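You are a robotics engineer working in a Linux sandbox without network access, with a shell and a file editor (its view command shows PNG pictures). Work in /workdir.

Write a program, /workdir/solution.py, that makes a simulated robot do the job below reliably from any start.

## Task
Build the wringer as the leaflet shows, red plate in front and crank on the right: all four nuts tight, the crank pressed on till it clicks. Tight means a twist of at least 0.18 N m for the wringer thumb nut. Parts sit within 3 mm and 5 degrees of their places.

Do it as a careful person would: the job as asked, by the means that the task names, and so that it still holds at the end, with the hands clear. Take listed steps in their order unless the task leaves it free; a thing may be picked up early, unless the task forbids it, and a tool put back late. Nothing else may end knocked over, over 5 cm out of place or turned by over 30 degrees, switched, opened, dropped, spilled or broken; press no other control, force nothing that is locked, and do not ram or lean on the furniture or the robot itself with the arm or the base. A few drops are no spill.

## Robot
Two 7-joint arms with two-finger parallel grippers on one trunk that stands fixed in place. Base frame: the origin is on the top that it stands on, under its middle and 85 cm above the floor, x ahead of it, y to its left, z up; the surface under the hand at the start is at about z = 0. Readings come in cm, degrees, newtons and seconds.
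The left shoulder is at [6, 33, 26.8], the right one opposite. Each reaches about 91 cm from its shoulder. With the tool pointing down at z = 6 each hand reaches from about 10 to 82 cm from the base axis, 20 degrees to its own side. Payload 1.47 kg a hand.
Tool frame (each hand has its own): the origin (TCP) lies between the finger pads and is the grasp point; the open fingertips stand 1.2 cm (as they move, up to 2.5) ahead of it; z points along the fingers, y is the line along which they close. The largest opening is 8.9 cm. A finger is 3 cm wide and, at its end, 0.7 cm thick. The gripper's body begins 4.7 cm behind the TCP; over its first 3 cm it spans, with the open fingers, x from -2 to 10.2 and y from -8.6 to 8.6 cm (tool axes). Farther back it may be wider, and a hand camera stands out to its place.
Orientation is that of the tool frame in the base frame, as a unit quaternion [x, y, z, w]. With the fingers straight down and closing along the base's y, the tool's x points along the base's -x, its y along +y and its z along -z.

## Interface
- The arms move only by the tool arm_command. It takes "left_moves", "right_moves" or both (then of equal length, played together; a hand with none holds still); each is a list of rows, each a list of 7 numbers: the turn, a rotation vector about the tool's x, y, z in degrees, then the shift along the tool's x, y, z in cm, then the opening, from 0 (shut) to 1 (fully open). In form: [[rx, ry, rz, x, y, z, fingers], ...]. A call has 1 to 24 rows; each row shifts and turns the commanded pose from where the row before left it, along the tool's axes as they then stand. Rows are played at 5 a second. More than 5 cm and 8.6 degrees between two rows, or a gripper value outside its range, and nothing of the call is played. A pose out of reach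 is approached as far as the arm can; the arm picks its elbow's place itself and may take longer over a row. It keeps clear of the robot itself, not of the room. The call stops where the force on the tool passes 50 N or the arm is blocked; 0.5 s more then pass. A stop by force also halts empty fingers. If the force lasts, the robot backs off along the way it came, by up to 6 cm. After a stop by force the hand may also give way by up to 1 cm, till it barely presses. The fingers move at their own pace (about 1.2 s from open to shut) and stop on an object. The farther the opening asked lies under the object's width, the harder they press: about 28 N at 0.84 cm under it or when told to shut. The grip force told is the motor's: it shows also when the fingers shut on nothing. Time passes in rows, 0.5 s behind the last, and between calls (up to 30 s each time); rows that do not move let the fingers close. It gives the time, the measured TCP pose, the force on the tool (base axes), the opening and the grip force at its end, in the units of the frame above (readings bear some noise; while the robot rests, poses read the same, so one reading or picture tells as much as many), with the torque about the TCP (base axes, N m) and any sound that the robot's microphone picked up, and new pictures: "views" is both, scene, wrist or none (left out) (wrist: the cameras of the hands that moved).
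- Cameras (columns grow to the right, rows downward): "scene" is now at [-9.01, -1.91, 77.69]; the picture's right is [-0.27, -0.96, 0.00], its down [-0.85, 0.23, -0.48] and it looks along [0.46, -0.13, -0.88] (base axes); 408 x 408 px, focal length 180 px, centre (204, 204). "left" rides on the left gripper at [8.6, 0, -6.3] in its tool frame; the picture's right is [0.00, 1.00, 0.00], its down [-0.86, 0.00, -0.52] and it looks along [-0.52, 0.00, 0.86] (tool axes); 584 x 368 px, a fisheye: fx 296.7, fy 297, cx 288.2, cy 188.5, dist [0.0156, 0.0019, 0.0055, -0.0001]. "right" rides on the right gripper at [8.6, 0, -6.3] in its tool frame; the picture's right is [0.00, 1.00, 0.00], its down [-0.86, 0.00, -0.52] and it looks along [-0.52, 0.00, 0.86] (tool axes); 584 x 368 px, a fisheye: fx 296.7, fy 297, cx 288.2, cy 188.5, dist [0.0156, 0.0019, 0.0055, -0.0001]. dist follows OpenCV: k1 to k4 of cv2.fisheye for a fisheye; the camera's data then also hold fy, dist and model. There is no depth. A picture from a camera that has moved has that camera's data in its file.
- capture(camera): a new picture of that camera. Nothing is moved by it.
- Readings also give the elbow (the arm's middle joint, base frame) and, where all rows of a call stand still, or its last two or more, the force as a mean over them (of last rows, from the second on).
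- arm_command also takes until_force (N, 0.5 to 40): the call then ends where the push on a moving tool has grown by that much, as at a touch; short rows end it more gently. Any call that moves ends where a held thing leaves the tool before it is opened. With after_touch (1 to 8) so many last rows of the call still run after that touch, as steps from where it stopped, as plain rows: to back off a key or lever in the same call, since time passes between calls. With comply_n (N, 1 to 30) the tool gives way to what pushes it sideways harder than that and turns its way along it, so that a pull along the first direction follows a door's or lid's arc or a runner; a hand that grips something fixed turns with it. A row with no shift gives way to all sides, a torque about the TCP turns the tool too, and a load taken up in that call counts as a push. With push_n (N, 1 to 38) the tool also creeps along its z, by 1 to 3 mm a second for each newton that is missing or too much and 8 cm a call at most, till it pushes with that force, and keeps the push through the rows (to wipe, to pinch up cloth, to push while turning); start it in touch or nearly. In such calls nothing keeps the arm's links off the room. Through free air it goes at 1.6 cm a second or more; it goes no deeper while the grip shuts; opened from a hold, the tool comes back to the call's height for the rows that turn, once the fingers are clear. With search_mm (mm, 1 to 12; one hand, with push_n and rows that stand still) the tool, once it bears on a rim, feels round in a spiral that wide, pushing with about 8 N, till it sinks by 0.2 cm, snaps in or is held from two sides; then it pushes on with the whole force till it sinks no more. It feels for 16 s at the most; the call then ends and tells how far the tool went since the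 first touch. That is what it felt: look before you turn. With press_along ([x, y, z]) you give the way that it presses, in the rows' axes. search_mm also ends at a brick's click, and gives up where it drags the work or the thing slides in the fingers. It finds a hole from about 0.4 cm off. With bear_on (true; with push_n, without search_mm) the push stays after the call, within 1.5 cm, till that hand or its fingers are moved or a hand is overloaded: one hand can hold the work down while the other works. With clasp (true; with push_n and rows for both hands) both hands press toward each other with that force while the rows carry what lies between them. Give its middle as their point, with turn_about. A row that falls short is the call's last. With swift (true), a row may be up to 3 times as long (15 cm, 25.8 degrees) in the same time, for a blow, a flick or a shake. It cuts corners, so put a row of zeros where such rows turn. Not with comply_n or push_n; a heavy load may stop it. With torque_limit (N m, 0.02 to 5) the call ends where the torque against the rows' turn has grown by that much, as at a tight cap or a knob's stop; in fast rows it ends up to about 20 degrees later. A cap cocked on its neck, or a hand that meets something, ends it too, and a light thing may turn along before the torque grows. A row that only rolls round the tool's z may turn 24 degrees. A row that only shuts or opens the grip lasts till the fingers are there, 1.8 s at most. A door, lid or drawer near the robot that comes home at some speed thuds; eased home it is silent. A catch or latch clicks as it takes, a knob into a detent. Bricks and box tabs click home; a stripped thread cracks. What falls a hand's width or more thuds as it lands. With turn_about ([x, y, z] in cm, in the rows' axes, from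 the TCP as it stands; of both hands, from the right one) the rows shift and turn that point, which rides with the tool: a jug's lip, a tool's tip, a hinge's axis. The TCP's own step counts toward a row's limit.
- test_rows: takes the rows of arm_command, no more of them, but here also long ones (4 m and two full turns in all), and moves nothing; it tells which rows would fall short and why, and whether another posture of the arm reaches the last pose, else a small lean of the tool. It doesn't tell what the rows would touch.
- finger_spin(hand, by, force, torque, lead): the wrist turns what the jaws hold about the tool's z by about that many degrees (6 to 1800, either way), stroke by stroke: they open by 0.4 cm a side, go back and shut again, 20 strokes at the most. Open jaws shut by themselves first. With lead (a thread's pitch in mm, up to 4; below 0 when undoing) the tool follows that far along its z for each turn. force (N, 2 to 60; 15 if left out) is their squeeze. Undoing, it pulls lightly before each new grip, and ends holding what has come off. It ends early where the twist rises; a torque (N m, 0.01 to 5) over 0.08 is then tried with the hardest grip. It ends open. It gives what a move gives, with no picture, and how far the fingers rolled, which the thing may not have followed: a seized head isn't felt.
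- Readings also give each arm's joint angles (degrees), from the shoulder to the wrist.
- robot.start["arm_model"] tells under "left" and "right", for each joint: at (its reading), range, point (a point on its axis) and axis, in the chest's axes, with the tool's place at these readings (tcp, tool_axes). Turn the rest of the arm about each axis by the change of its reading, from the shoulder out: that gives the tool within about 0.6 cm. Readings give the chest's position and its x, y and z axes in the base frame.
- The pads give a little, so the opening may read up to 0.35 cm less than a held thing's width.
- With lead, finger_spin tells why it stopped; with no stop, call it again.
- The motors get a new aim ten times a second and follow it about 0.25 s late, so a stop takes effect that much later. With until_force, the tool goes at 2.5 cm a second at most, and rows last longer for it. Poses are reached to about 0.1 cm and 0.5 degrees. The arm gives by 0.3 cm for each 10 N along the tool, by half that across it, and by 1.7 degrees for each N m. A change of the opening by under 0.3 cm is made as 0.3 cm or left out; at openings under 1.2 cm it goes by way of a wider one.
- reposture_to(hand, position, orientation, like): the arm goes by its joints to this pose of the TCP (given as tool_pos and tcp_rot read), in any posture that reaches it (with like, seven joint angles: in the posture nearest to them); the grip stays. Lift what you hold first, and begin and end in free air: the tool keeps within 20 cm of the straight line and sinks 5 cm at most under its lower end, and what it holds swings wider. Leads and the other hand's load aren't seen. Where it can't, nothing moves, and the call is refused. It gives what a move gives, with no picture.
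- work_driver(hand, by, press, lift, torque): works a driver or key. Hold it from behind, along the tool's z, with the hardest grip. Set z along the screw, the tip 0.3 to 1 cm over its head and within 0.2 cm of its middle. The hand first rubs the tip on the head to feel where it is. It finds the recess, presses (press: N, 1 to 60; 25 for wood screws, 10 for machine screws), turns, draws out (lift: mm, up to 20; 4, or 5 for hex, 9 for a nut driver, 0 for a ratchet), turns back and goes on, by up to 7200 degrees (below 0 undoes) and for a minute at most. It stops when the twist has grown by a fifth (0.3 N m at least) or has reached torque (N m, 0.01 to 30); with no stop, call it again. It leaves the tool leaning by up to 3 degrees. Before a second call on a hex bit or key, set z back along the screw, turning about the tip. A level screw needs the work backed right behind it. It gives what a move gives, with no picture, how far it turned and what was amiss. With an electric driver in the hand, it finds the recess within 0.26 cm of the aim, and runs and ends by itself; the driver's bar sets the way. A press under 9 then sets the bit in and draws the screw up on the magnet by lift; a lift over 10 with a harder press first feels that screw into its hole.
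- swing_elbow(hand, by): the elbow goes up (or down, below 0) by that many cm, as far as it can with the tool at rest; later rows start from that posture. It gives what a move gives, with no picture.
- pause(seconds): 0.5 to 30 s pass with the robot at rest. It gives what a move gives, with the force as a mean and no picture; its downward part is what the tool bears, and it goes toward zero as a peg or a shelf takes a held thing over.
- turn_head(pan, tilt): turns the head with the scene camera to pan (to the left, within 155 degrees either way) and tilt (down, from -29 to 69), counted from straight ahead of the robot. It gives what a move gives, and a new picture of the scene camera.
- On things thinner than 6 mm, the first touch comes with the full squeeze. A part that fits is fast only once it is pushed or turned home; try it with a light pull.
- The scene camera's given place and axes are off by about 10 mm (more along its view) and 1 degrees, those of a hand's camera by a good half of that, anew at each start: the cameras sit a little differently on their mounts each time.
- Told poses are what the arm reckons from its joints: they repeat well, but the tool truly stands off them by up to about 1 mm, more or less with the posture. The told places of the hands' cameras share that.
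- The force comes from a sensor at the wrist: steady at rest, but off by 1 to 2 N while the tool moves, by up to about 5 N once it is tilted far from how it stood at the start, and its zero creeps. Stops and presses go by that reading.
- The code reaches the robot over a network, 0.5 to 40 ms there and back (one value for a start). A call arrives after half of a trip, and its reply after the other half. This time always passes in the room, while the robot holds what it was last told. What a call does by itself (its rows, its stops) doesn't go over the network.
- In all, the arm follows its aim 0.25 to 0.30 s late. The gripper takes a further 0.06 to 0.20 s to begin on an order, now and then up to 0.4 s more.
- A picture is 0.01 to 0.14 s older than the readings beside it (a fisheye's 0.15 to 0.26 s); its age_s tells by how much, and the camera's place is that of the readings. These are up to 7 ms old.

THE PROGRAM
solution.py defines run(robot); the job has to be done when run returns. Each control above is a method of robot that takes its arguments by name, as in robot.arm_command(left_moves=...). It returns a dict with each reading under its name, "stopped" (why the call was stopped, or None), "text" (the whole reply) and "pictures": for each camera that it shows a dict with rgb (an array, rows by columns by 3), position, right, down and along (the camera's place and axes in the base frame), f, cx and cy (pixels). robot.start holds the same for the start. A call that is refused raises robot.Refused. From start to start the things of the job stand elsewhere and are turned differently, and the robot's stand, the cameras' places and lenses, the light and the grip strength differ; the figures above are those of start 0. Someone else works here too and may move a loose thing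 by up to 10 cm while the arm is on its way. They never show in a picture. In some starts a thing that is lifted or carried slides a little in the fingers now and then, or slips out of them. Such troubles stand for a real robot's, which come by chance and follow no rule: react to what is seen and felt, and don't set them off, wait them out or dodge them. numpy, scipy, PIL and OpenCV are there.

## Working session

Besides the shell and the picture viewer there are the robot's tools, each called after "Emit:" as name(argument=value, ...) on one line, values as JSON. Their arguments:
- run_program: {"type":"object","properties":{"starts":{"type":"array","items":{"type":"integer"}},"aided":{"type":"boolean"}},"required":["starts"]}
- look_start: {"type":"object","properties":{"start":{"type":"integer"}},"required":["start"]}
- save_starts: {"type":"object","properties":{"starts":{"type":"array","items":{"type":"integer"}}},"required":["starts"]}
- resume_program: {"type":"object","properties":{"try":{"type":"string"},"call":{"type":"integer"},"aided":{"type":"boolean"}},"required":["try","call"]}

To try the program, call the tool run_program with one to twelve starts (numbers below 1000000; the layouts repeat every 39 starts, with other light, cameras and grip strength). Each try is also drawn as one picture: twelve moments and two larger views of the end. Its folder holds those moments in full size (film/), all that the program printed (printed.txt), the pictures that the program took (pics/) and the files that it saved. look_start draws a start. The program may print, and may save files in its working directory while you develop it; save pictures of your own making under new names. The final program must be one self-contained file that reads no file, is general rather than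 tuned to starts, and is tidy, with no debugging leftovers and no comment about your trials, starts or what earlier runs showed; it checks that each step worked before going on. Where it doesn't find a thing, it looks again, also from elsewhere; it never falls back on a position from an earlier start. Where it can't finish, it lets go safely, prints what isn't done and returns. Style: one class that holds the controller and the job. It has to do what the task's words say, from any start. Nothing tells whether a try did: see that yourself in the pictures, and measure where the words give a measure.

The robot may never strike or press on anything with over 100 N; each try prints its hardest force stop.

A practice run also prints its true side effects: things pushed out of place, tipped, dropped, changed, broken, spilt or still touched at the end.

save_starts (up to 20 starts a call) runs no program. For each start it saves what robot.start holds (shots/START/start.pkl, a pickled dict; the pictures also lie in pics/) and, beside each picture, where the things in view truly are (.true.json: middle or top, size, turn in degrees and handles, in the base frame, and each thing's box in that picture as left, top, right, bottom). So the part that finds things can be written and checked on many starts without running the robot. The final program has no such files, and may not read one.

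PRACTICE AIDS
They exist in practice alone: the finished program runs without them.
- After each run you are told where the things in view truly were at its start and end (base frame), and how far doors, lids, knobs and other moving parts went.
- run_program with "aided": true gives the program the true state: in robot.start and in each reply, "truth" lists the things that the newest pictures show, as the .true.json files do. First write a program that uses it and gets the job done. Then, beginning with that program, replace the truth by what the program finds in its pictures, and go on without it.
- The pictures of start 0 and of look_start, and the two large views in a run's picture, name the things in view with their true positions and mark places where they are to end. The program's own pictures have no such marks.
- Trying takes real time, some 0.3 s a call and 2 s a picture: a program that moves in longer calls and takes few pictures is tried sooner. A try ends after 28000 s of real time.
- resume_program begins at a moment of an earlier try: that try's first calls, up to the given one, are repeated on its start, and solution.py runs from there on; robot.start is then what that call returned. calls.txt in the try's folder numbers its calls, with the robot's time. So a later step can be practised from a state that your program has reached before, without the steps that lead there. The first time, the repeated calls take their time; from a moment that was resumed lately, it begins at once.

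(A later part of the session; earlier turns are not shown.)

View /workdir/v/a.png

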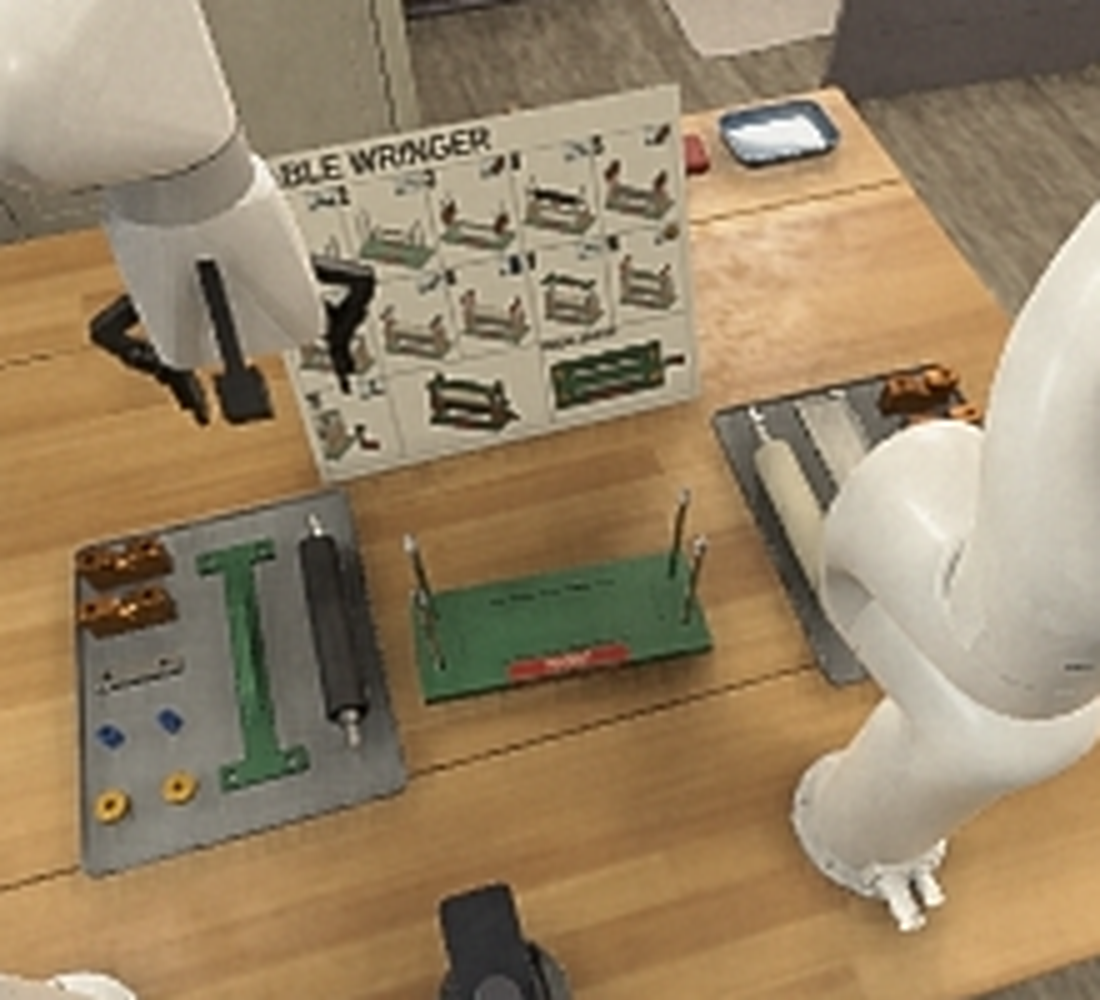

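View /workdir/v/b.png

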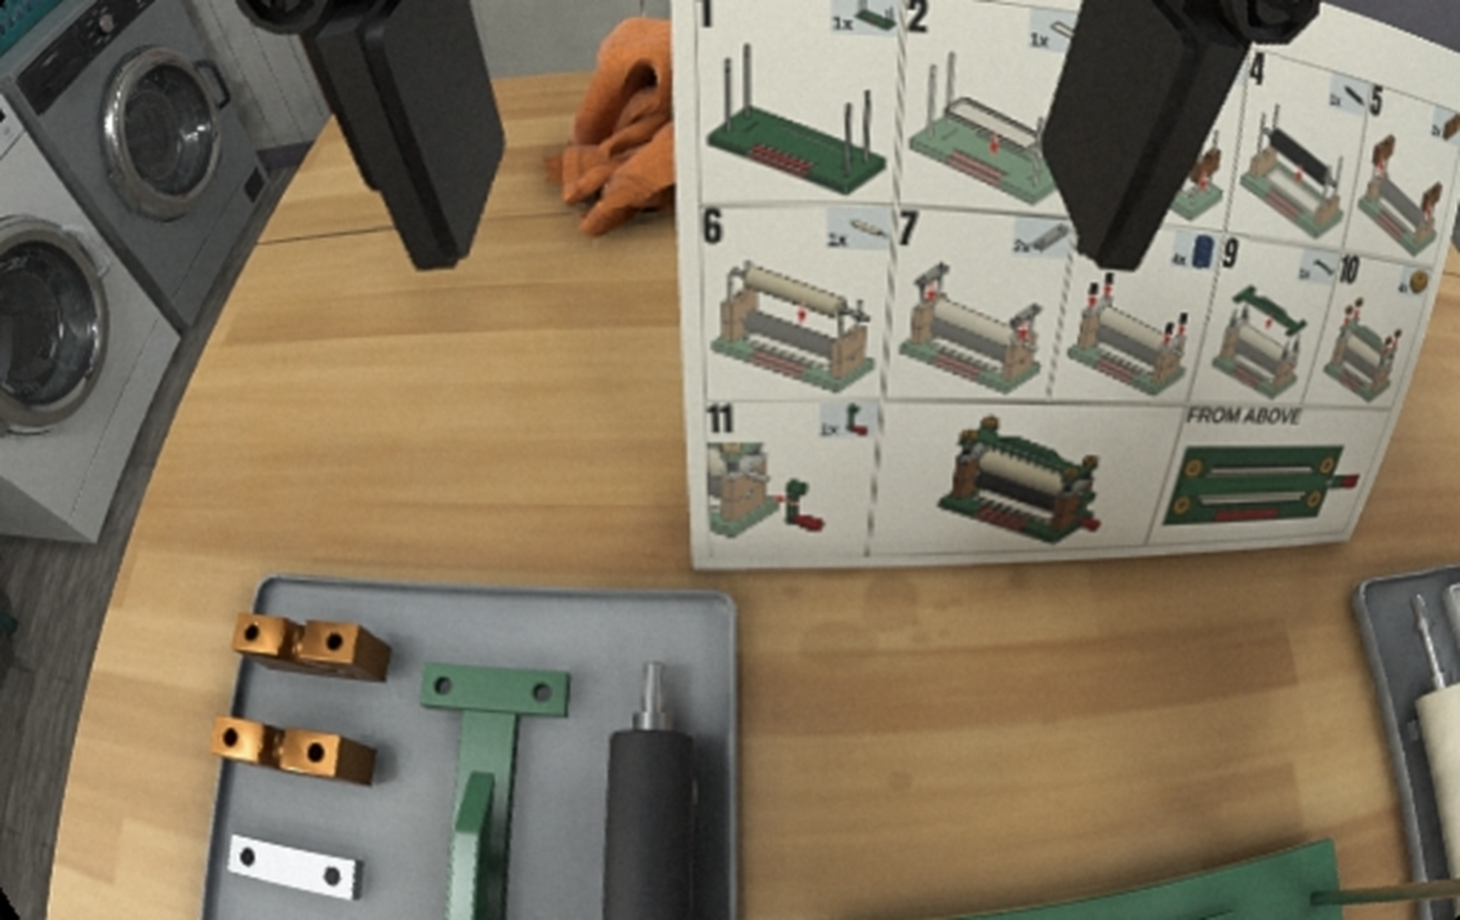

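View /workdir/v/c.png

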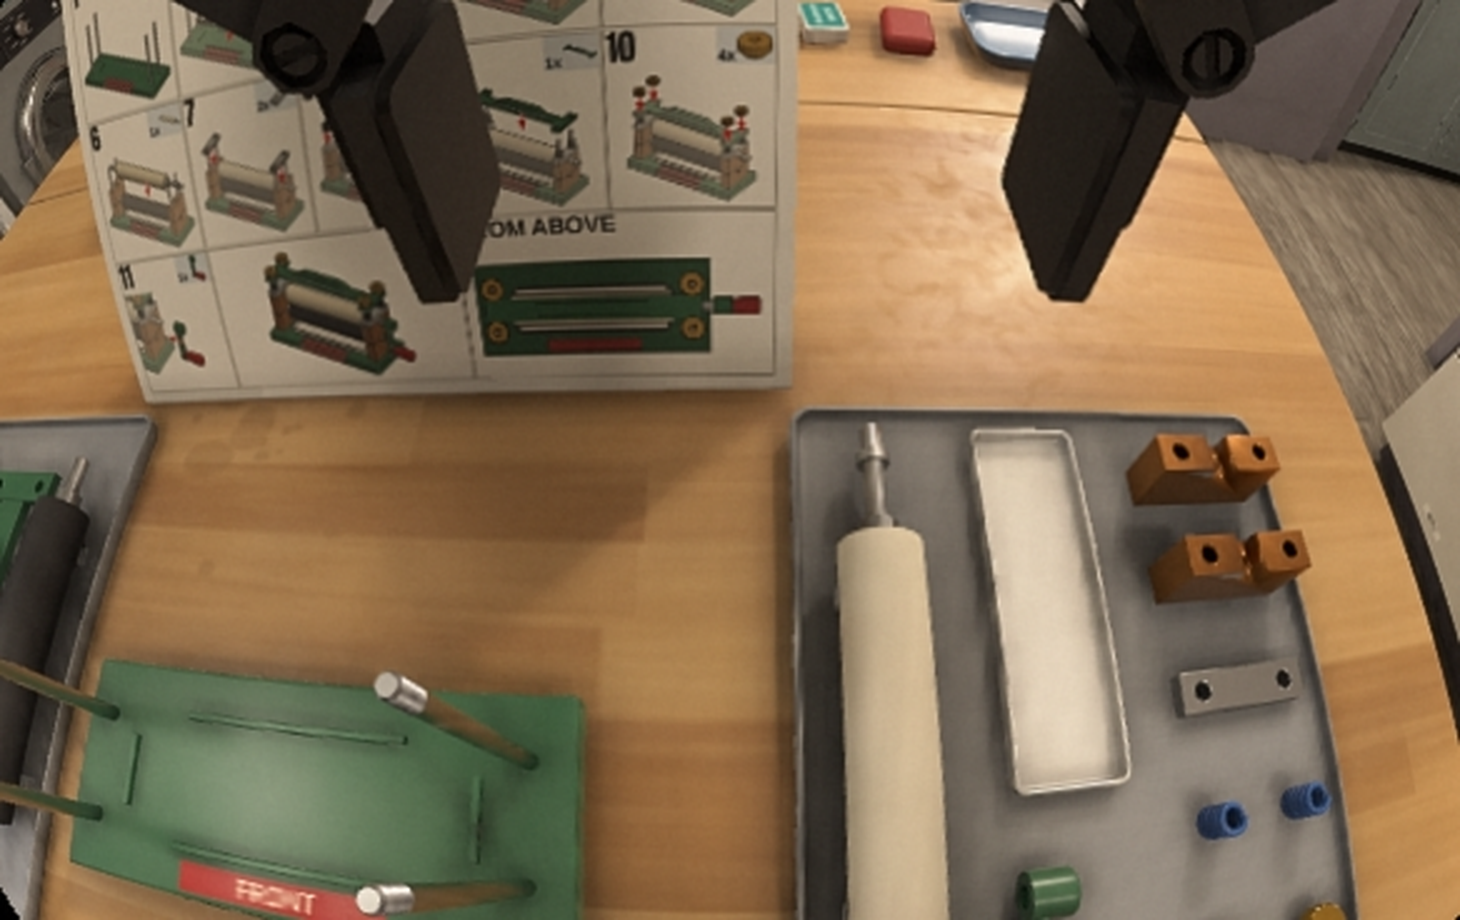

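```bash
cd /workdir; cat > base.py <<'E'
import numpy as np, cv2, pickle, time
from scipy.spatial.transform import Rotation as Rot
DOWN = np.array([[-1.,0,0],[0,1,0],[0,0,-1]])
def rz(a): return Rot.from_euler('z',a,degrees=True).as_matrix()
def ry(a): return Rot.from_euler('y',a,degrees=True).as_matrix()
def rx(a): return Rot.from_euler('x',a,degrees=True).as_matrix()
class B:
    def __init__(s, robot):
        s.r=robot; s.st=robot.start; s.n=0
        s.grip={h:min(1,s.st[h+'_finger_gap']/8.88) for h in('left','right')}
    def pose(s,h):
        return np.array(s.st[h+'_tool_pos'],float), Rot.from_quat(s.st[h+'_tcp_rot']).as_matrix()
    def rows(s,p0,R0,p,R,g,step=4.5,ang=8):
        rv=Rot.from_matrix(R0.T@R).as_rotvec(degrees=True)
        n=max(1,int(np.ceil(max(np.linalg.norm(p-p0)/step,np.linalg.norm(rv)/ang))))
        out=[];Rc=R0
        for i in range(n):
            out.append([*(rv/n),*(Rc.T@(p-p0)/n),g])
            Rc=Rc@Rot.from_rotvec(rv/n,degrees=True).as_matrix()
        return [[float(v) for v in r] for r in out]
    def go(s,h,p,R=None,g=None,step=4.5,**k):
        p0,R0=s.pose(h)
        if R is None:R=R0
        if g is not None:s.grip[h]=g
        rows=s.rows(p0,R0,np.array(p,float),R,s.grip[h],step)
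        for i in range(0,len(rows),24):
            s.st=s.r.arm_command(**{h+'_moves':rows[i:i+24]},**k)
            if s.st['stopped']: print('stopped',s.st['stopped']);break
        q,Q=s.pose(h)
        print(h,'err',np.round(q-p,2),np.round(Rot.from_matrix(Q@R.T).as_rotvec(degrees=True),2),s.st[h+'_joint angles'],s.st['time'])
        return s.st
    def cap(s,c,name=None):
        r=s.r.capture(camera=c)
        return r['pictures'][c]
E
cat > e1.py <<'E'
def run(robot):
    b=B(robot)
    b.go('left',[35,5,32],DOWN)
    b.go('right',[35,-40,32],DOWN)
    r=robot.capture(camera='left'); print(r['text']); print(r.keys())
    # leaflet
    for y in (-2,-12,-22):
        b.go('left',[45,y,33],ry(-10)@DOWN); b.cap('left')
    b.go('left',[35,10,32],DOWN)
    # parts, camera vertical
    T=ry(31)@DOWN
    b.go('left',[34,17,26],T); b.cap('left')
    b.go('left',[46,25,15],T); b.cap('left')
    b.go('left',[30,25,15],T); b.cap('left')
    b.go('left',[46,10,15],T); b.cap('left')
    b.go('left',[26,10,15],T); b.cap('left')
    b.go('left',[30,10,30],T)
    b.go('right',[34,-48,26],T); b.cap('right')
    b.go('right',[48,-43,13],T); b.cap('right')
    b.go('right',[26,-47,13],T); b.cap('right')
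    b.go('right',[30,-47,13],DOWN); b.cap('right')
    b.go('right',[30,-47,28],T)
    b.go('right',[31,-13,28],T); b.cap('right')
    b.go('right',[31,-23,22],T); b.cap('right')
    b.go('right',[33,-23,22],DOWN); b.cap('right')
    b.go('right',[33,-40,30],DOWN)
    b.cap('scene')
E
cat base.py e1.py > solution.py
```

```text
(no output)
```

Emit:
run_program(starts=[1], aided=true)

```text
start 1: the program ran to its end; ended at 43 s after 38 calls; force stops 0; side effects: none; picture: runs/004_start1/film.png
truly, at the start (base frame, cm): wringer bed middle [32.1, -12.6, 7.8], turned -90.0 degrees; bearing block middle [49.0, 25.7, 2.4], turned 0.0 degrees; blue spring middle [31.5, 23.0, 1.5], turned -90.0 degrees; bearing block middle [43.5, 25.7, 2.4], turned 0.0 degrees; blue spring middle [31.5, 28.2, 1.5], turned -90.0 degrees; pressure plate middle [37.7, 25.7, 0.9], turned 0.0 degrees; black roller middle [36.5, 7.5, 2.5], turned -90.0 degrees; bearing block middle [49.0, -57.7, 2.4], turned 0.0 degrees; blue spring middle [31.5, -55.0, 1.5], turned -90.0 degrees; bearing block middle [43.5, -57.7, 2.4], turned 0.0 degrees; blue spring middle [31.5, -60.2, 1.5], turned -90.0 degrees; pressure plate middle [37.7, -57.7, 0.9], turned 0.0 degrees; cream roller middle [37.2, -39.5, 2.5], turned -90.0 degrees; white drip pan middle [43.0, -47.7, 1.0], turned 0.0 degrees; wringer bridge middle [36.5, 15.7, 1.6], turned 0.0 degrees; wringer thumb nut middle [25.0, 22.7, 1.1], turned -90.0 degrees
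truly, at the end (base frame, cm): wringer bed middle [32.1, -12.6, 7.8], turned -90.0 degrees; bearing block middle [49.0, 25.7, 2.4], turned 0.0 degrees; blue spring middle [31.5, 23.0, 1.5], turned -90.0 degrees; bearing block middle [43.5, 25.7, 2.4], turned 0.0 degrees; blue spring middle [31.5, 28.2, 1.5], turned -90.0 degrees; pressure plate middle [37.7, 25.7, 0.9], turned 0.0 degrees; black roller middle [36.5, 7.5, 2.5], turned -90.0 degrees; bearing block middle [49.0, -57.7, 2.4], turned 0.0 degrees; blue spring middle [31.5, -55.0, 1.5], turned -90.0 degrees; bearing block middle [43.5, -57.7, 2.4], turned 0.0 degrees; blue spring middle [31.5, -60.2, 1.5], turned -90.0 degrees; pressure plate middle [37.7, -57.7, 0.9], turned 0.0 degrees; cream roller middle [37.2, -39.5, 2.5], turned -90.0 degrees; white drip pan middle [43.0, -47.7, 1.0], turned 0.0 degrees; wringer bridge middle [36.5, 15.7, 1.6], turned 0.0 degrees; wringer thumb nut middle [25.0, 22.7, 1.1], turned -90.0 degrees
left err [ 0.03  0.03 -0.02] [0. 0. 0.] [33.3, -15.0, 9.3, 117.2, 2.4, 77.6, -138.3] 1.4
right err [-0.02 -0.03  0.09] [0. 0. 0.] [-48.9, -40.3, 24.7, 132.6, 15.7, 85.2, 149.0] 4.2
taken
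dict_keys(['stopped', 'text', 'taken', 'truth', 'pictures'])
left err [ 0.02 -0.09  0.02] [0.34 0.24 0.03] [33.4, 3.3, 12.0, 98.4, -8.2, 71.9, -132.6] 5.4
left err [-0.06  0.15  0.02] [-0.47 -0.21  0.07] [39.6, 18.5, 15.6, 79.2, -13.2, 77.0, -123.4] 7.4
left err [-0.03 -0.06 -0.05] [0.11 0.02 0.01] [54.1, 50.1, 14.2, 27.9, -20.0, 97.7, -120.8] 9.7
left err [0.14 0.03 0.02] [ 0.11 -0.23  0.11] [29.9, -21.3, 7.0, 122.8, 2.4, 78.3, -144.0] 12.2
left err [-0.03 -0.05  0.05] [-0.25  0.21 -0.05] [25.6, -5.4, -4.3, 117.3, 10.8, 97.3, -160.1] 13.6
left err [ 0.03  0.04 -0.07] [ 0.   -0.04  0.  ] [17.4, 18.5, -9.8, 106.2, 6.8, 86.5, -175.0] 15.2
left err [-0.09  0.07  0.03] [ 0.22 -0.15 -0.06] [19.7, -10.5, -6.9, 141.2, 5.4, 79.4, -169.2] 16.6
left err [ 0.02 -0.05  0.03] [-0.03  0.32 -0.11] [26.1, 26.3, -3.1, 94.6, 13.1, 88.5, -160.9] 19.0
left err [ 0.04  0.08 -0.07] [-0.14 -0.04 -0.08] [32.0, -5.4, 3.9, 136.9, 18.5, 75.3, -153.4] 21.4
left err [-0.07 -0.13 -0.03] [-0.06 -0.04 -0.22] [29.9, -7.4, 1.7, 113.5, 16.1, 100.6, -149.4] 23.7
right err [ 0.    0.09 -0.01] [ 0.11 -0.26 -0.03] [-57.2, -8.0, 35.2, 118.5, -7.1, 96.5, 157.6] 25.9
right err [-0.05 -0.1  -0.09] [-0.3   0.43  0.2 ] [-21.9, 24.7, 13.4, 101.1, -10.1, 86.2, 175.2] 28.3
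right err [ 0.07  0.18 -0.11] [ 0.05 -0.15 -0.25] [-29.6, -11.6, 5.8, 146.6, -11.3, 73.9, 161.9] 30.7
right err [ 0.01 -0.03 -0.06] [ 0.23 -0.23 -0.11] [-28.6, -30.9, -1.9, 162.7, -1.0, 48.2, 150.5] 32.9
right err [-0.04 -0.01  0.06] [0.06 0.1  0.22] [-29.5, -14.7, 8.1, 123.3, -9.5, 100.3, 158.3] 34.3
right err [ 0.01 -0.08  0.01] [0.06 0.32 0.22] [-63.7, -41.2, 69.6, 113.6, 35.9, 116.1, 175.2] 37.3
right err [-0.02  0.08 -0.09] [-0.14 -0.26 -0.08] [-72.3, -53.0, 67.9, 127.8, 35.1, 110.3, 154.0] 39.3
right err [ 0.04 -0.03  0.08] [ 0.34 -0.11 -0.23] [-52.2, -69.1, 51.2, 145.9, 47.0, 91.9, 153.9] 40.7
right err [0.1  0.16 0.03] [-0.34  0.23 -0.11] [-68.0, -52.8, 35.3, 137.3, 27.0, 89.7, 135.1] 43.1
```

```bash
cd /workdir; ls runs/004_start1 runs/004_start1/pics; cat runs/004_start1/calls.txt | head -20; cat > show.py <<'E'
import sys
from PIL import Image
# show.py out scale cols files...
out,sc,cols=sys.argv[1],float(sys.argv[2]),int(sys.argv[3]); fs=sys.argv[4:]
ims=[]
for f in fs:
    im=Image.open(f).convert('RGB')
    if im.size==(584,368): im=im.rotate(180)
    ims.append(im.resize((int(im.width*sc),int(im.height*sc)),Image.LANCZOS))
w=max(i.width for i in ims);h=max(i.height for i in ims)
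o=Image.new('RGB',(w*cols,h*((len(ims)+cols-1)//cols)))
for k,i in enumerate(ims): o.paste(i,(w*(k%cols),h*(k//cols)))
o.save(out)
E
P=runs/004_start1/pics; set -- $(ls $P/*.png | grep -v 000_); python3 show.py v/a.png 2.5 1 $2; python3 show.py v/b.png 2.5 1 $3; python3 show.py v/c.png 2.5 1 $4
```

```text
runs/004_start1:
calls.txt
film
film.png
pics
printed.txt
solution.py

runs/004_start1/pics:
000_left.json
000_left.png
000_right.json
000_right.png
000_scene.json
000_scene.png
003_left.json
003_left.png
006_left.json
006_left.png
008_left.json
008_left.png
010_left.json
010_left.png
014_left.json
014_left.png
016_left.json
016_left.png
018_left.json
018_left.png
021_left.json
021_left.png
023_left.json
023_left.png
027_right.json
027_right.png
029_right.json
029_right.png
031_right.json
031_right.png
034_right.json
034_right.png
037_right.json
037_right.png
040_right.json
040_right.png
042_right.json
042_right.png
044_scene.json
044_scene.png
1 1.4 s arm_command
2 4.2 s arm_command
3 4.2 s capture
4 5.4 s arm_command
5 5.4 s capture
6 7.4 s arm_command
7 7.4 s capture
8 9.7 s arm_command
9 9.7 s capture
10 12.2 s arm_command
11 13.6 s arm_command
12 13.6 s capture
13 15.2 s arm_command
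14 15.2 s capture
15 16.6 s arm_command
16 16.6 s capture
17 19.0 s arm_command
18 19.0 s capture
19 21.4 s arm_command
20 21.5 s capture
```

View /workdir/v/a.png

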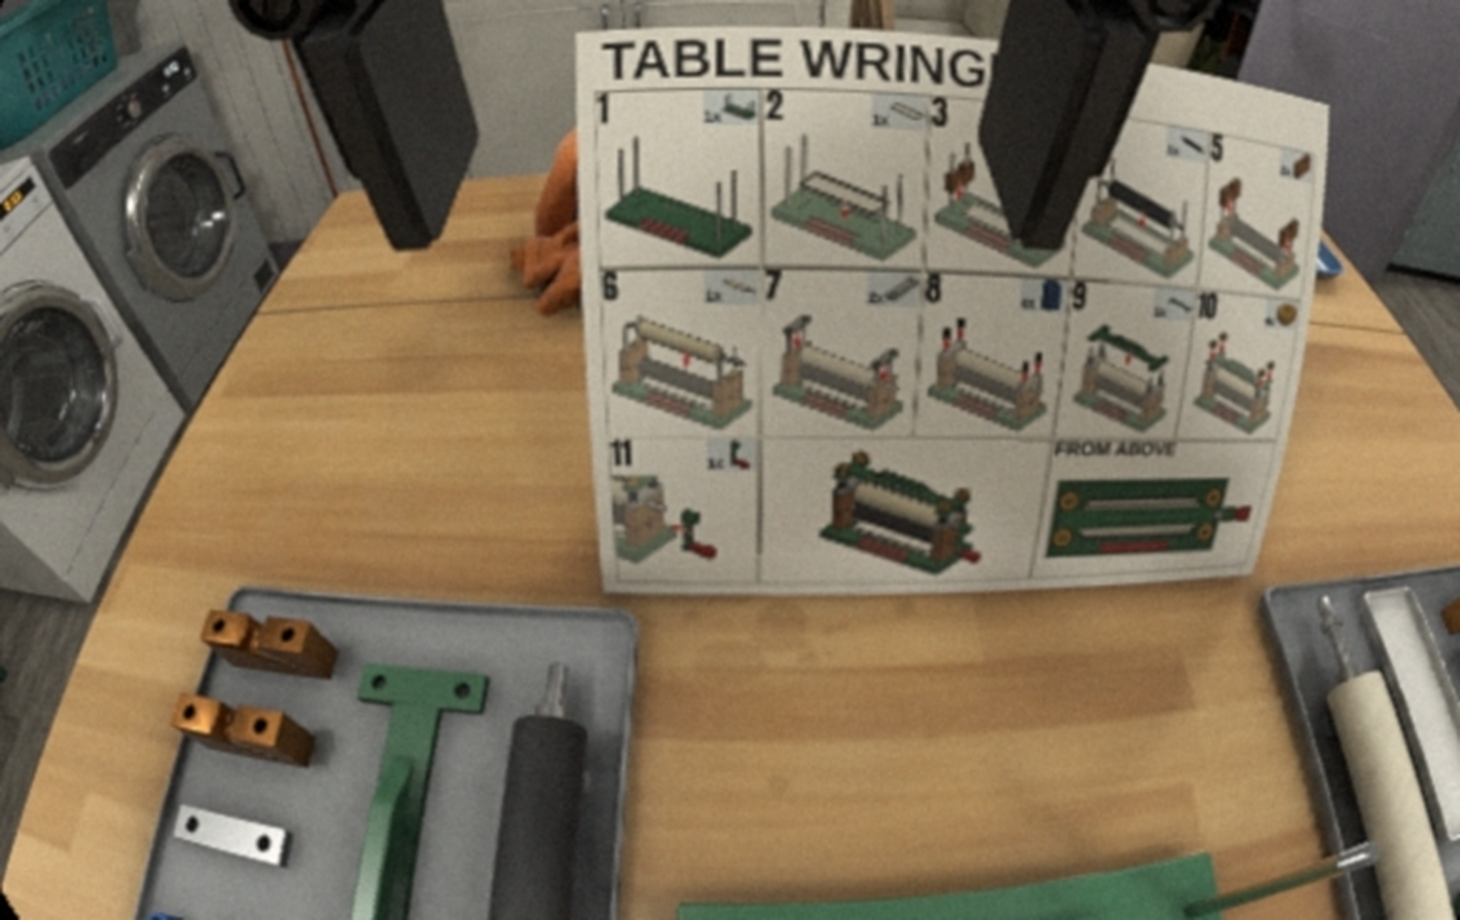

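View /workdir/v/c.png

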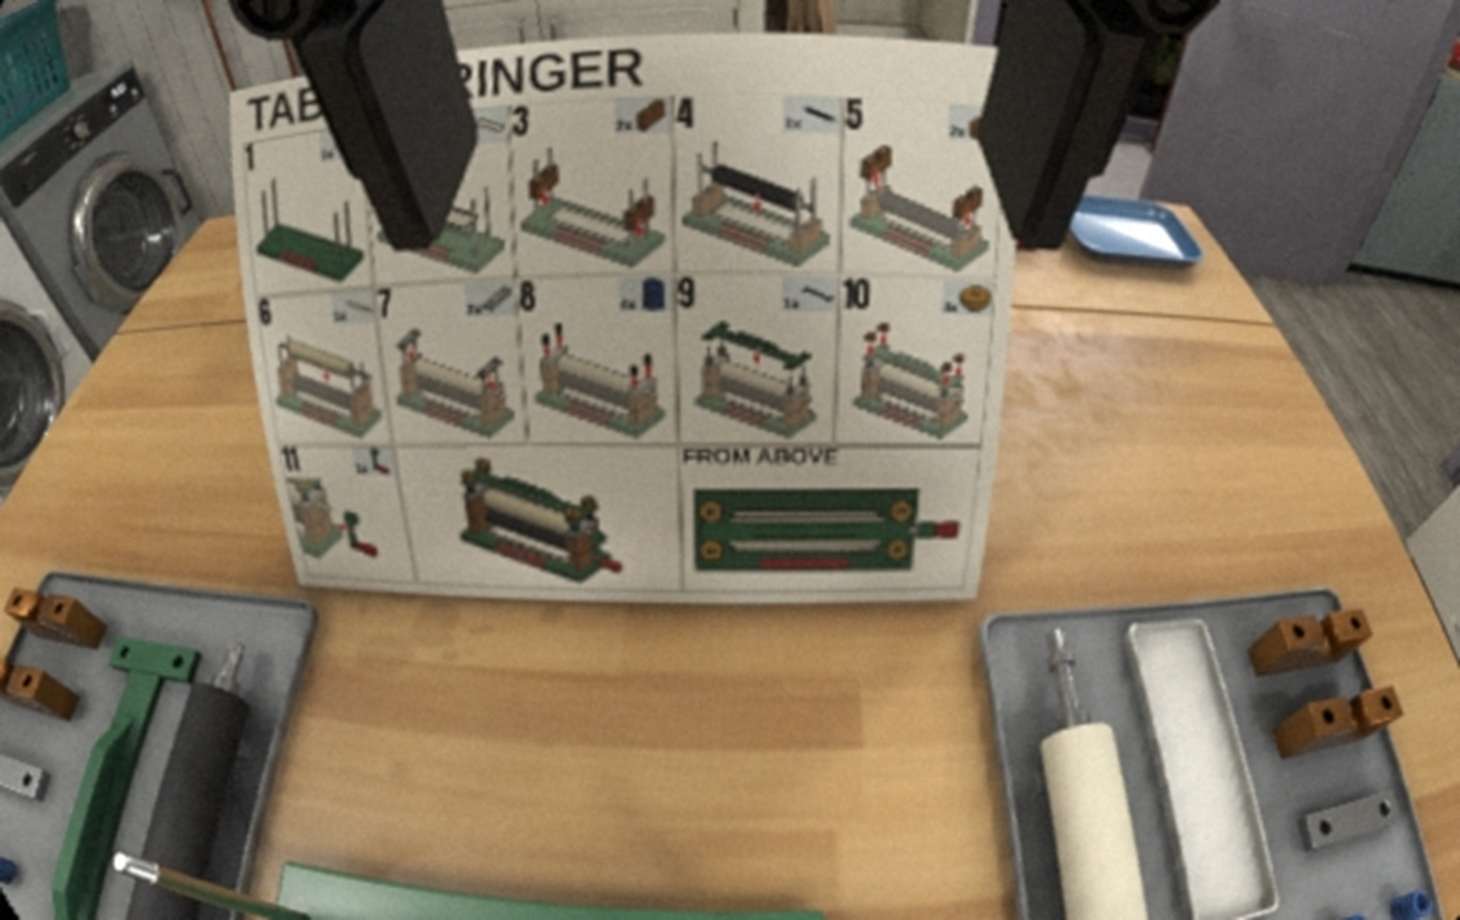

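```bash
cd /workdir; P=runs/004_start1/pics; python3 show.py v/a.png 1.6 2 $P/014_left.png $P/016_left.png $P/018_left.png $P/021_left.png $P/023_left.png $P/027_right.png;  python3 show.py v/b.png 1.6 2 $P/029_right.png $P/031_right.png $P/034_right.png $P/037_right.png $P/040_right.png $P/042_right.png
```

```text
(no output)
```

View /workdir/v/a.png

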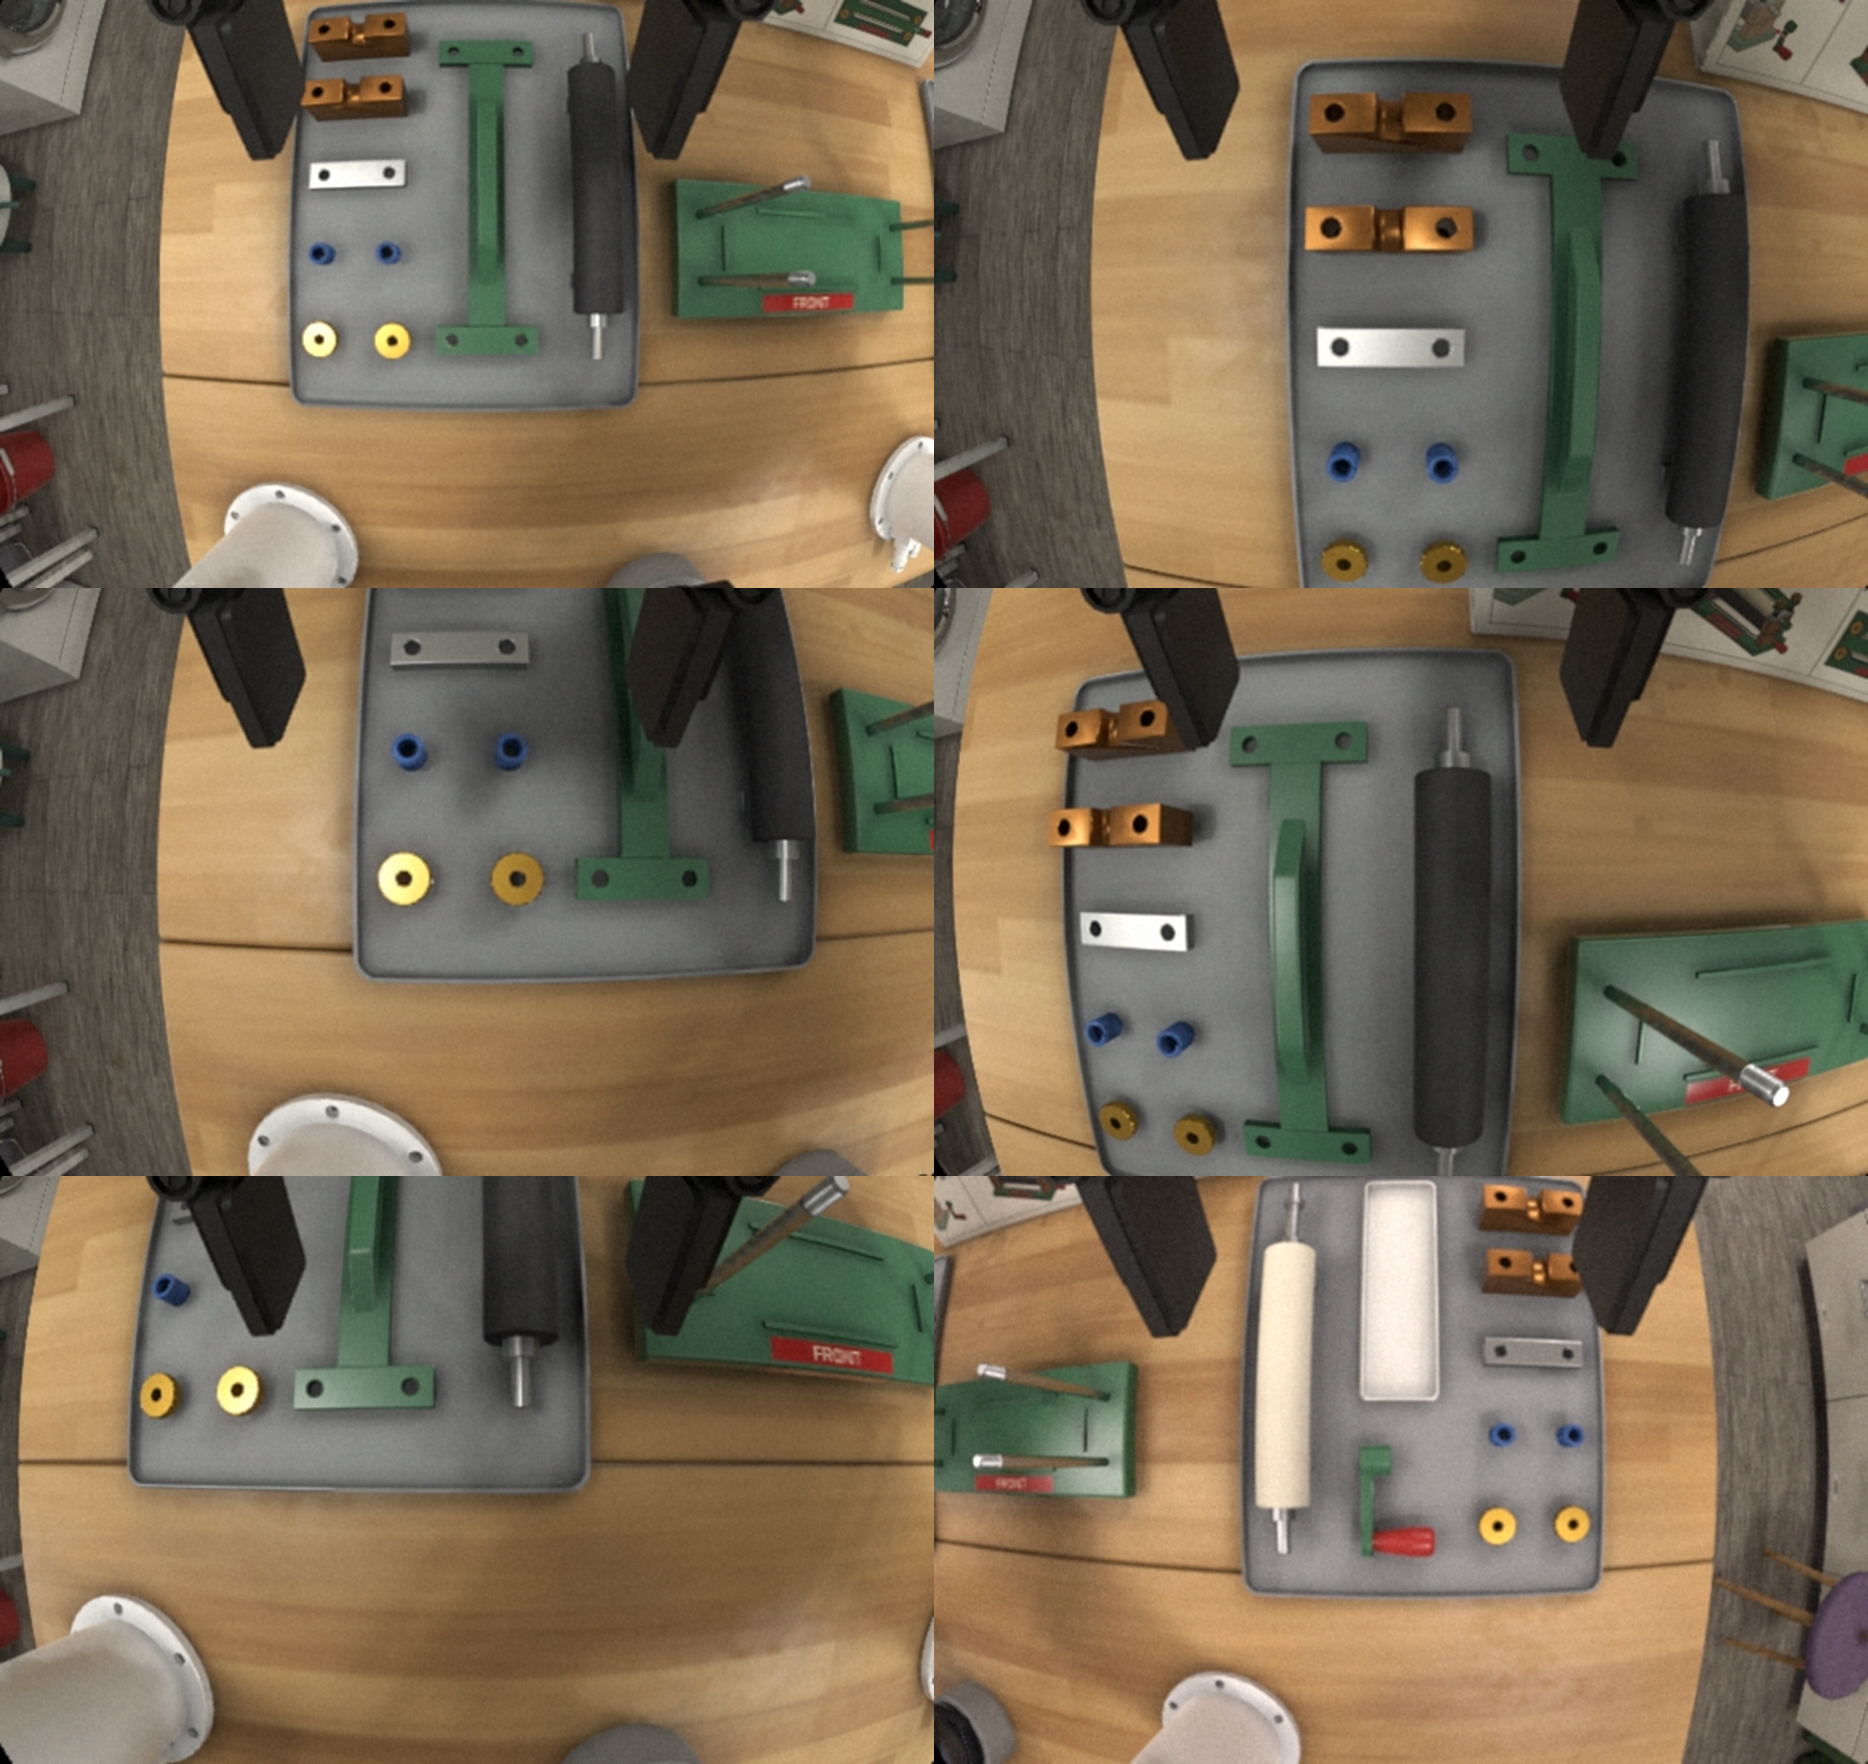

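View /workdir/v/b.png

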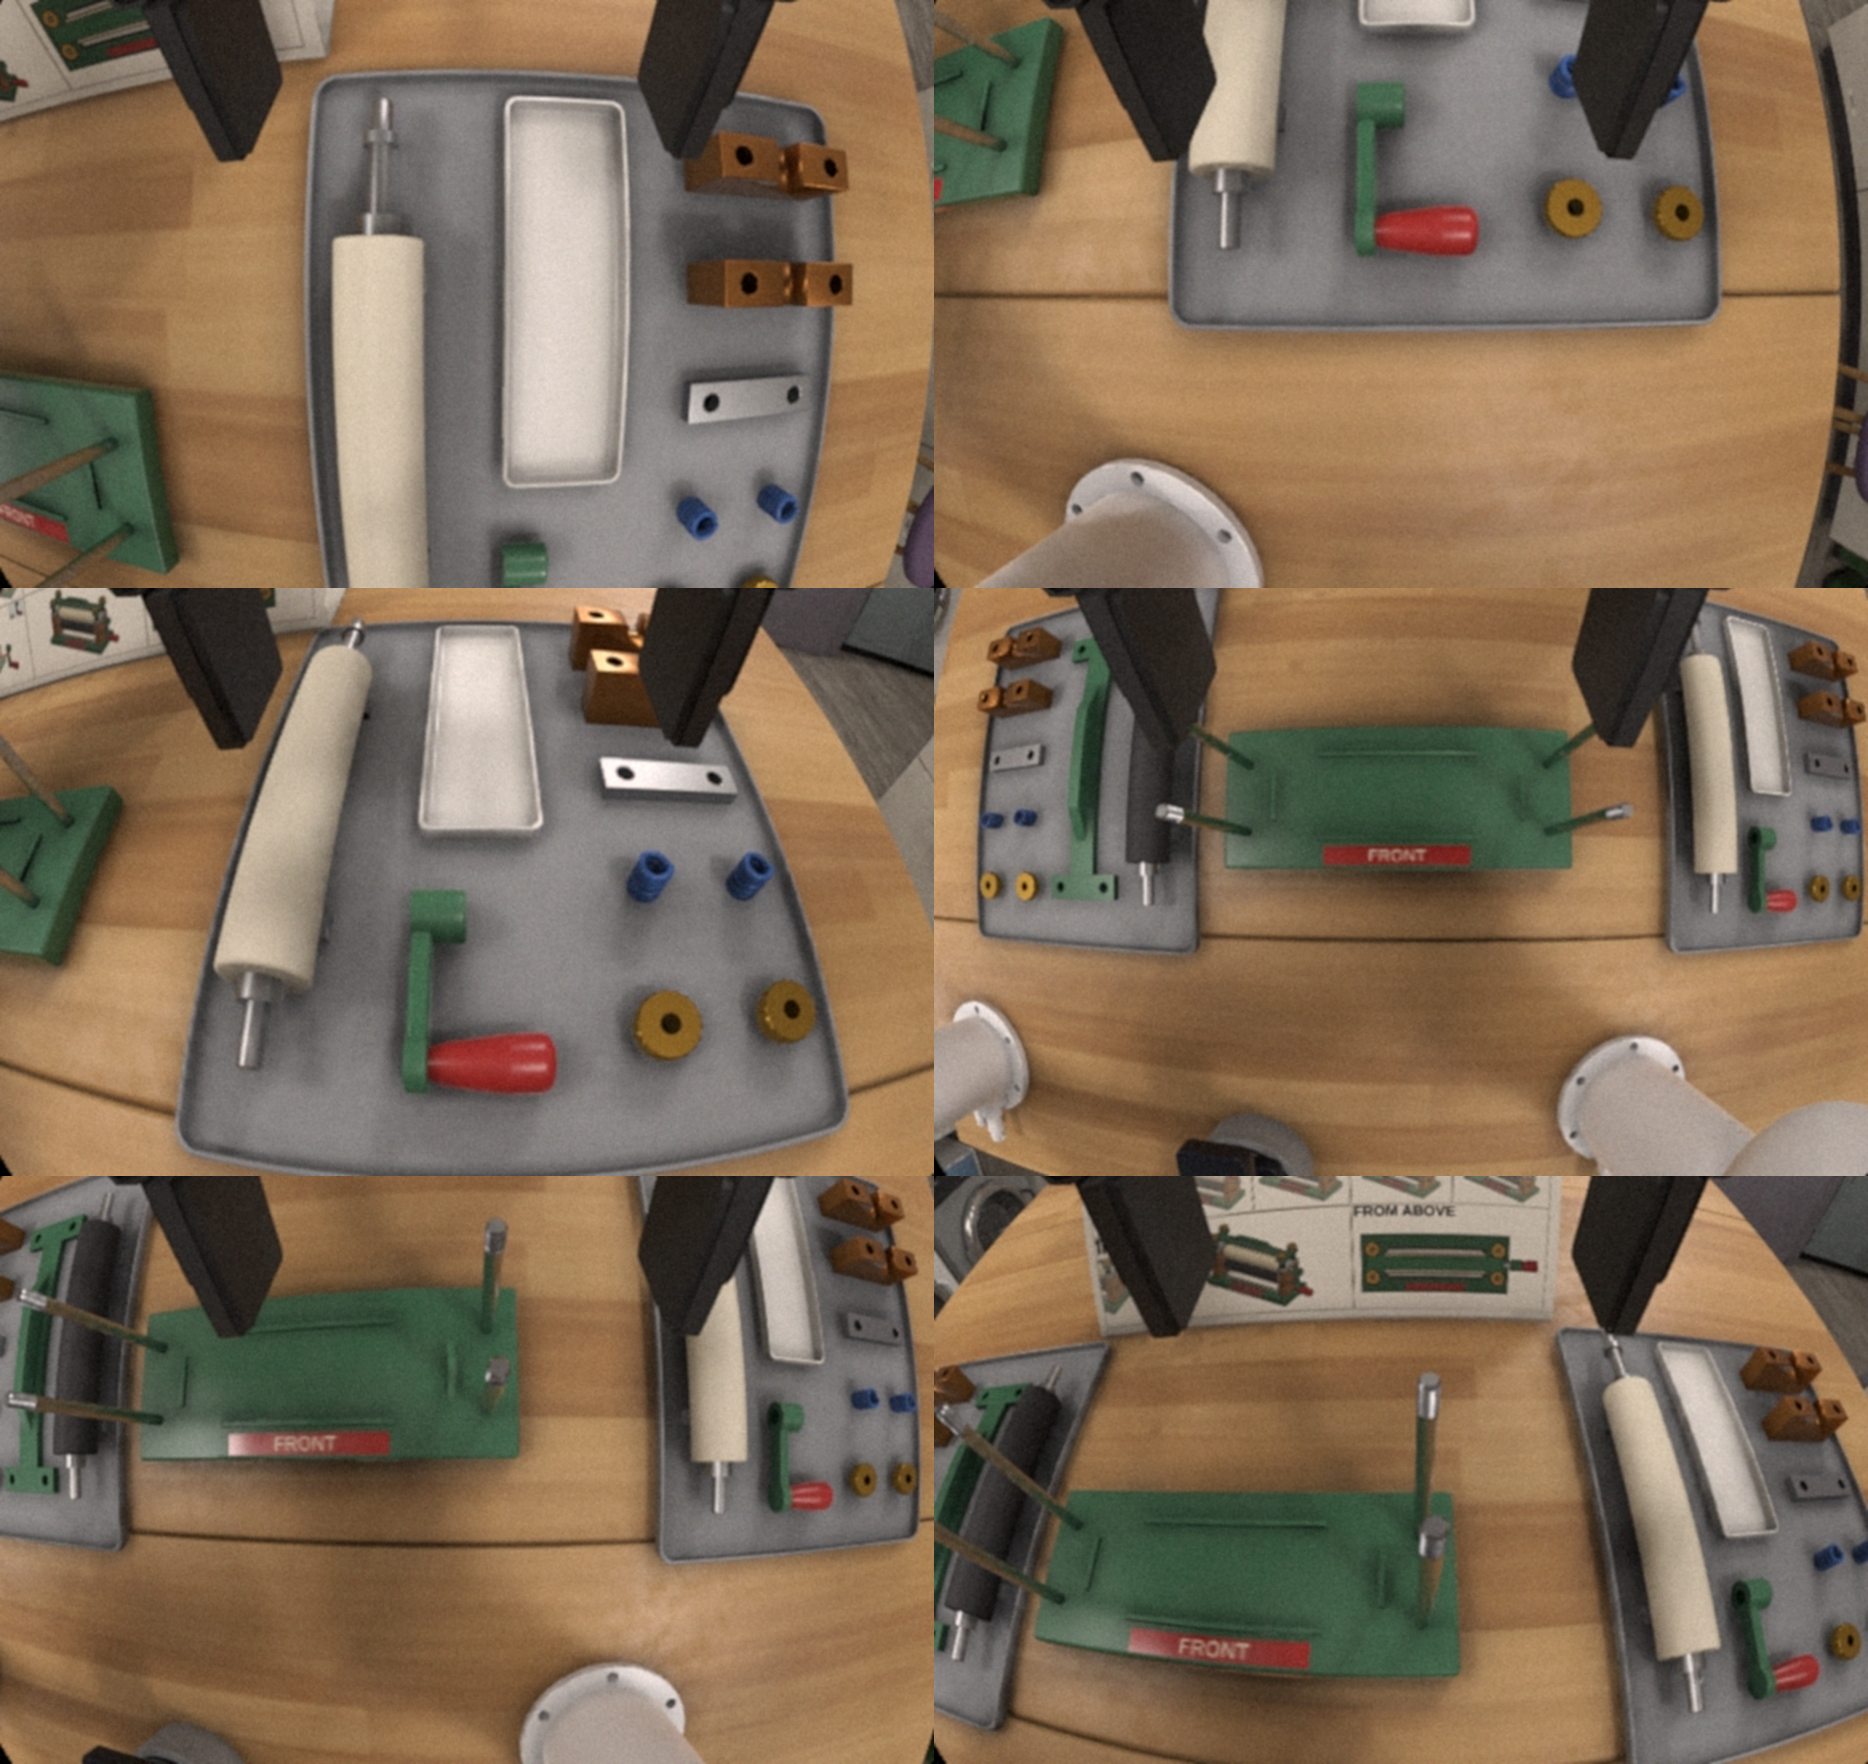

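```bash
cd /workdir; cat >> base.py <<'E'
    def look(s,h,tgt,d,yaw,tilt,low=10,via=None):
        R=rz(yaw)@ry(-tilt)@DOWN
        a=np.radians(31.3-low)
        dirv=R@np.array([-np.sin(a),0,np.cos(a)])
        p=np.array(tgt,float)-d*dirv-R@np.array([8.6,0,-6.3])
        if via:
            q,_=s.pose(h); s.go(h,[q[0],q[1],max(via,q[2])]); s.go(h,[p[0],p[1],max(via,p[2])],R)
        s.go(h,p,R)
        return s.shot(h)
    def shot(s,h):
        s.st=s.r.pause(seconds=0.5)
        pic=s.cap(h); p,R=s.pose(h)
        s.log=getattr(s,'log',[]); s.log.append(dict(h=h,pic=pic,p=p,R=R,gap=s.st[h+'_finger_gap'],j=s.st[h+'_joint angles']))
        return pic
    def dump(s): pickle.dump(s.log,open('views.pkl','wb'))
E
sed -i "s/^        print(h,'err'/        if getattr(s,'verbose',0) or np.abs(q-p).max()>.3: print(h,'err'/" base.py
cat > e2.py <<'E'
def run(robot):
    b=B(robot)
    b.go('left',[35,20,32],DOWN)
    b.go('right',[35,-45,32],DOWN)
    for h,c in (('left',[37,20,1]),('right',[37,-50,1])):
        for yaw,tilt,d in ((0,-25,30),(0,0,30),(45,-10,28),(90,0,32),(90,-25,24),(135,0,28),(180,0,32),(180,-20,24),(180,15,30),(225,0,30),(270,0,30)):
            b.look(h,c,d,yaw,tilt,low=5)
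    h='right'
    b.look(h,[27.5,-47,1.4],13,270,10,via=15)   # crank hub
    b.look(h,[27.5,-47,1.4],14,270,22)
    b.look(h,[50,-39.5,2.5],13,270,10,via=15)   # roller end
    b.look(h,[50.5,-39.5,2.5],12,180,22,via=15)
    b.look(h,[49,-57.7,2.5],14,180,20,via=15)  # block side
    b.look(h,[49,-57.7,4.3],14,180,-31,low=0,via=15)  # block top
    b.look(h,[25,-55,1],12,90,15,via=15)
    b.look(h,[27,-48,1.4],13,90,10,via=15)
    b.look(h,[32,-24.2,15],11,90,20,via=25)   # posts
    b.look(h,[32,-24.2,15],13,90,0)
    b.look(h,[32,-24.2,15],13,90,-31,low=0)
    b.look(h,[32,-12.6,4],30,90,-10,low=0)
    b.look(h,[32,-12.6,4],28,45,-10,low=0)
    b.look(h,[32,-12.6,4],28,0,0,low=0)
    b.look(h,[32,-12.6,4],28,0,20,low=0)
    b.go(h,[35,-45,30],rz(90)@DOWN)
    for g in (1,.8,.6,.4,.2,0):
        b.go(h,[35,-45,30],g=g); b.st=robot.arm_command(right_moves=[[0,0,0,0,0,0,g]]); b.shot(h); print(g,b.st['right_finger_gap'],b.st['right_finger_force'])
    h='left'
    b.look(h,[36.5,15.7,1.5],22,270,15,via=20)
    b.look(h,[47,15.7,1.5],13,270,15)
    b.look(h,[48,12,1.5],14,180,15,via=15)
    b.look(h,[25,24,1.5],11,0,20,via=15)
    b.go(h,[35,20,30],rz(90)@DOWN)
    b.cap('scene')
    b.dump()
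E
cat base.py e2.py > solution.py
```

```text
(no output)
```

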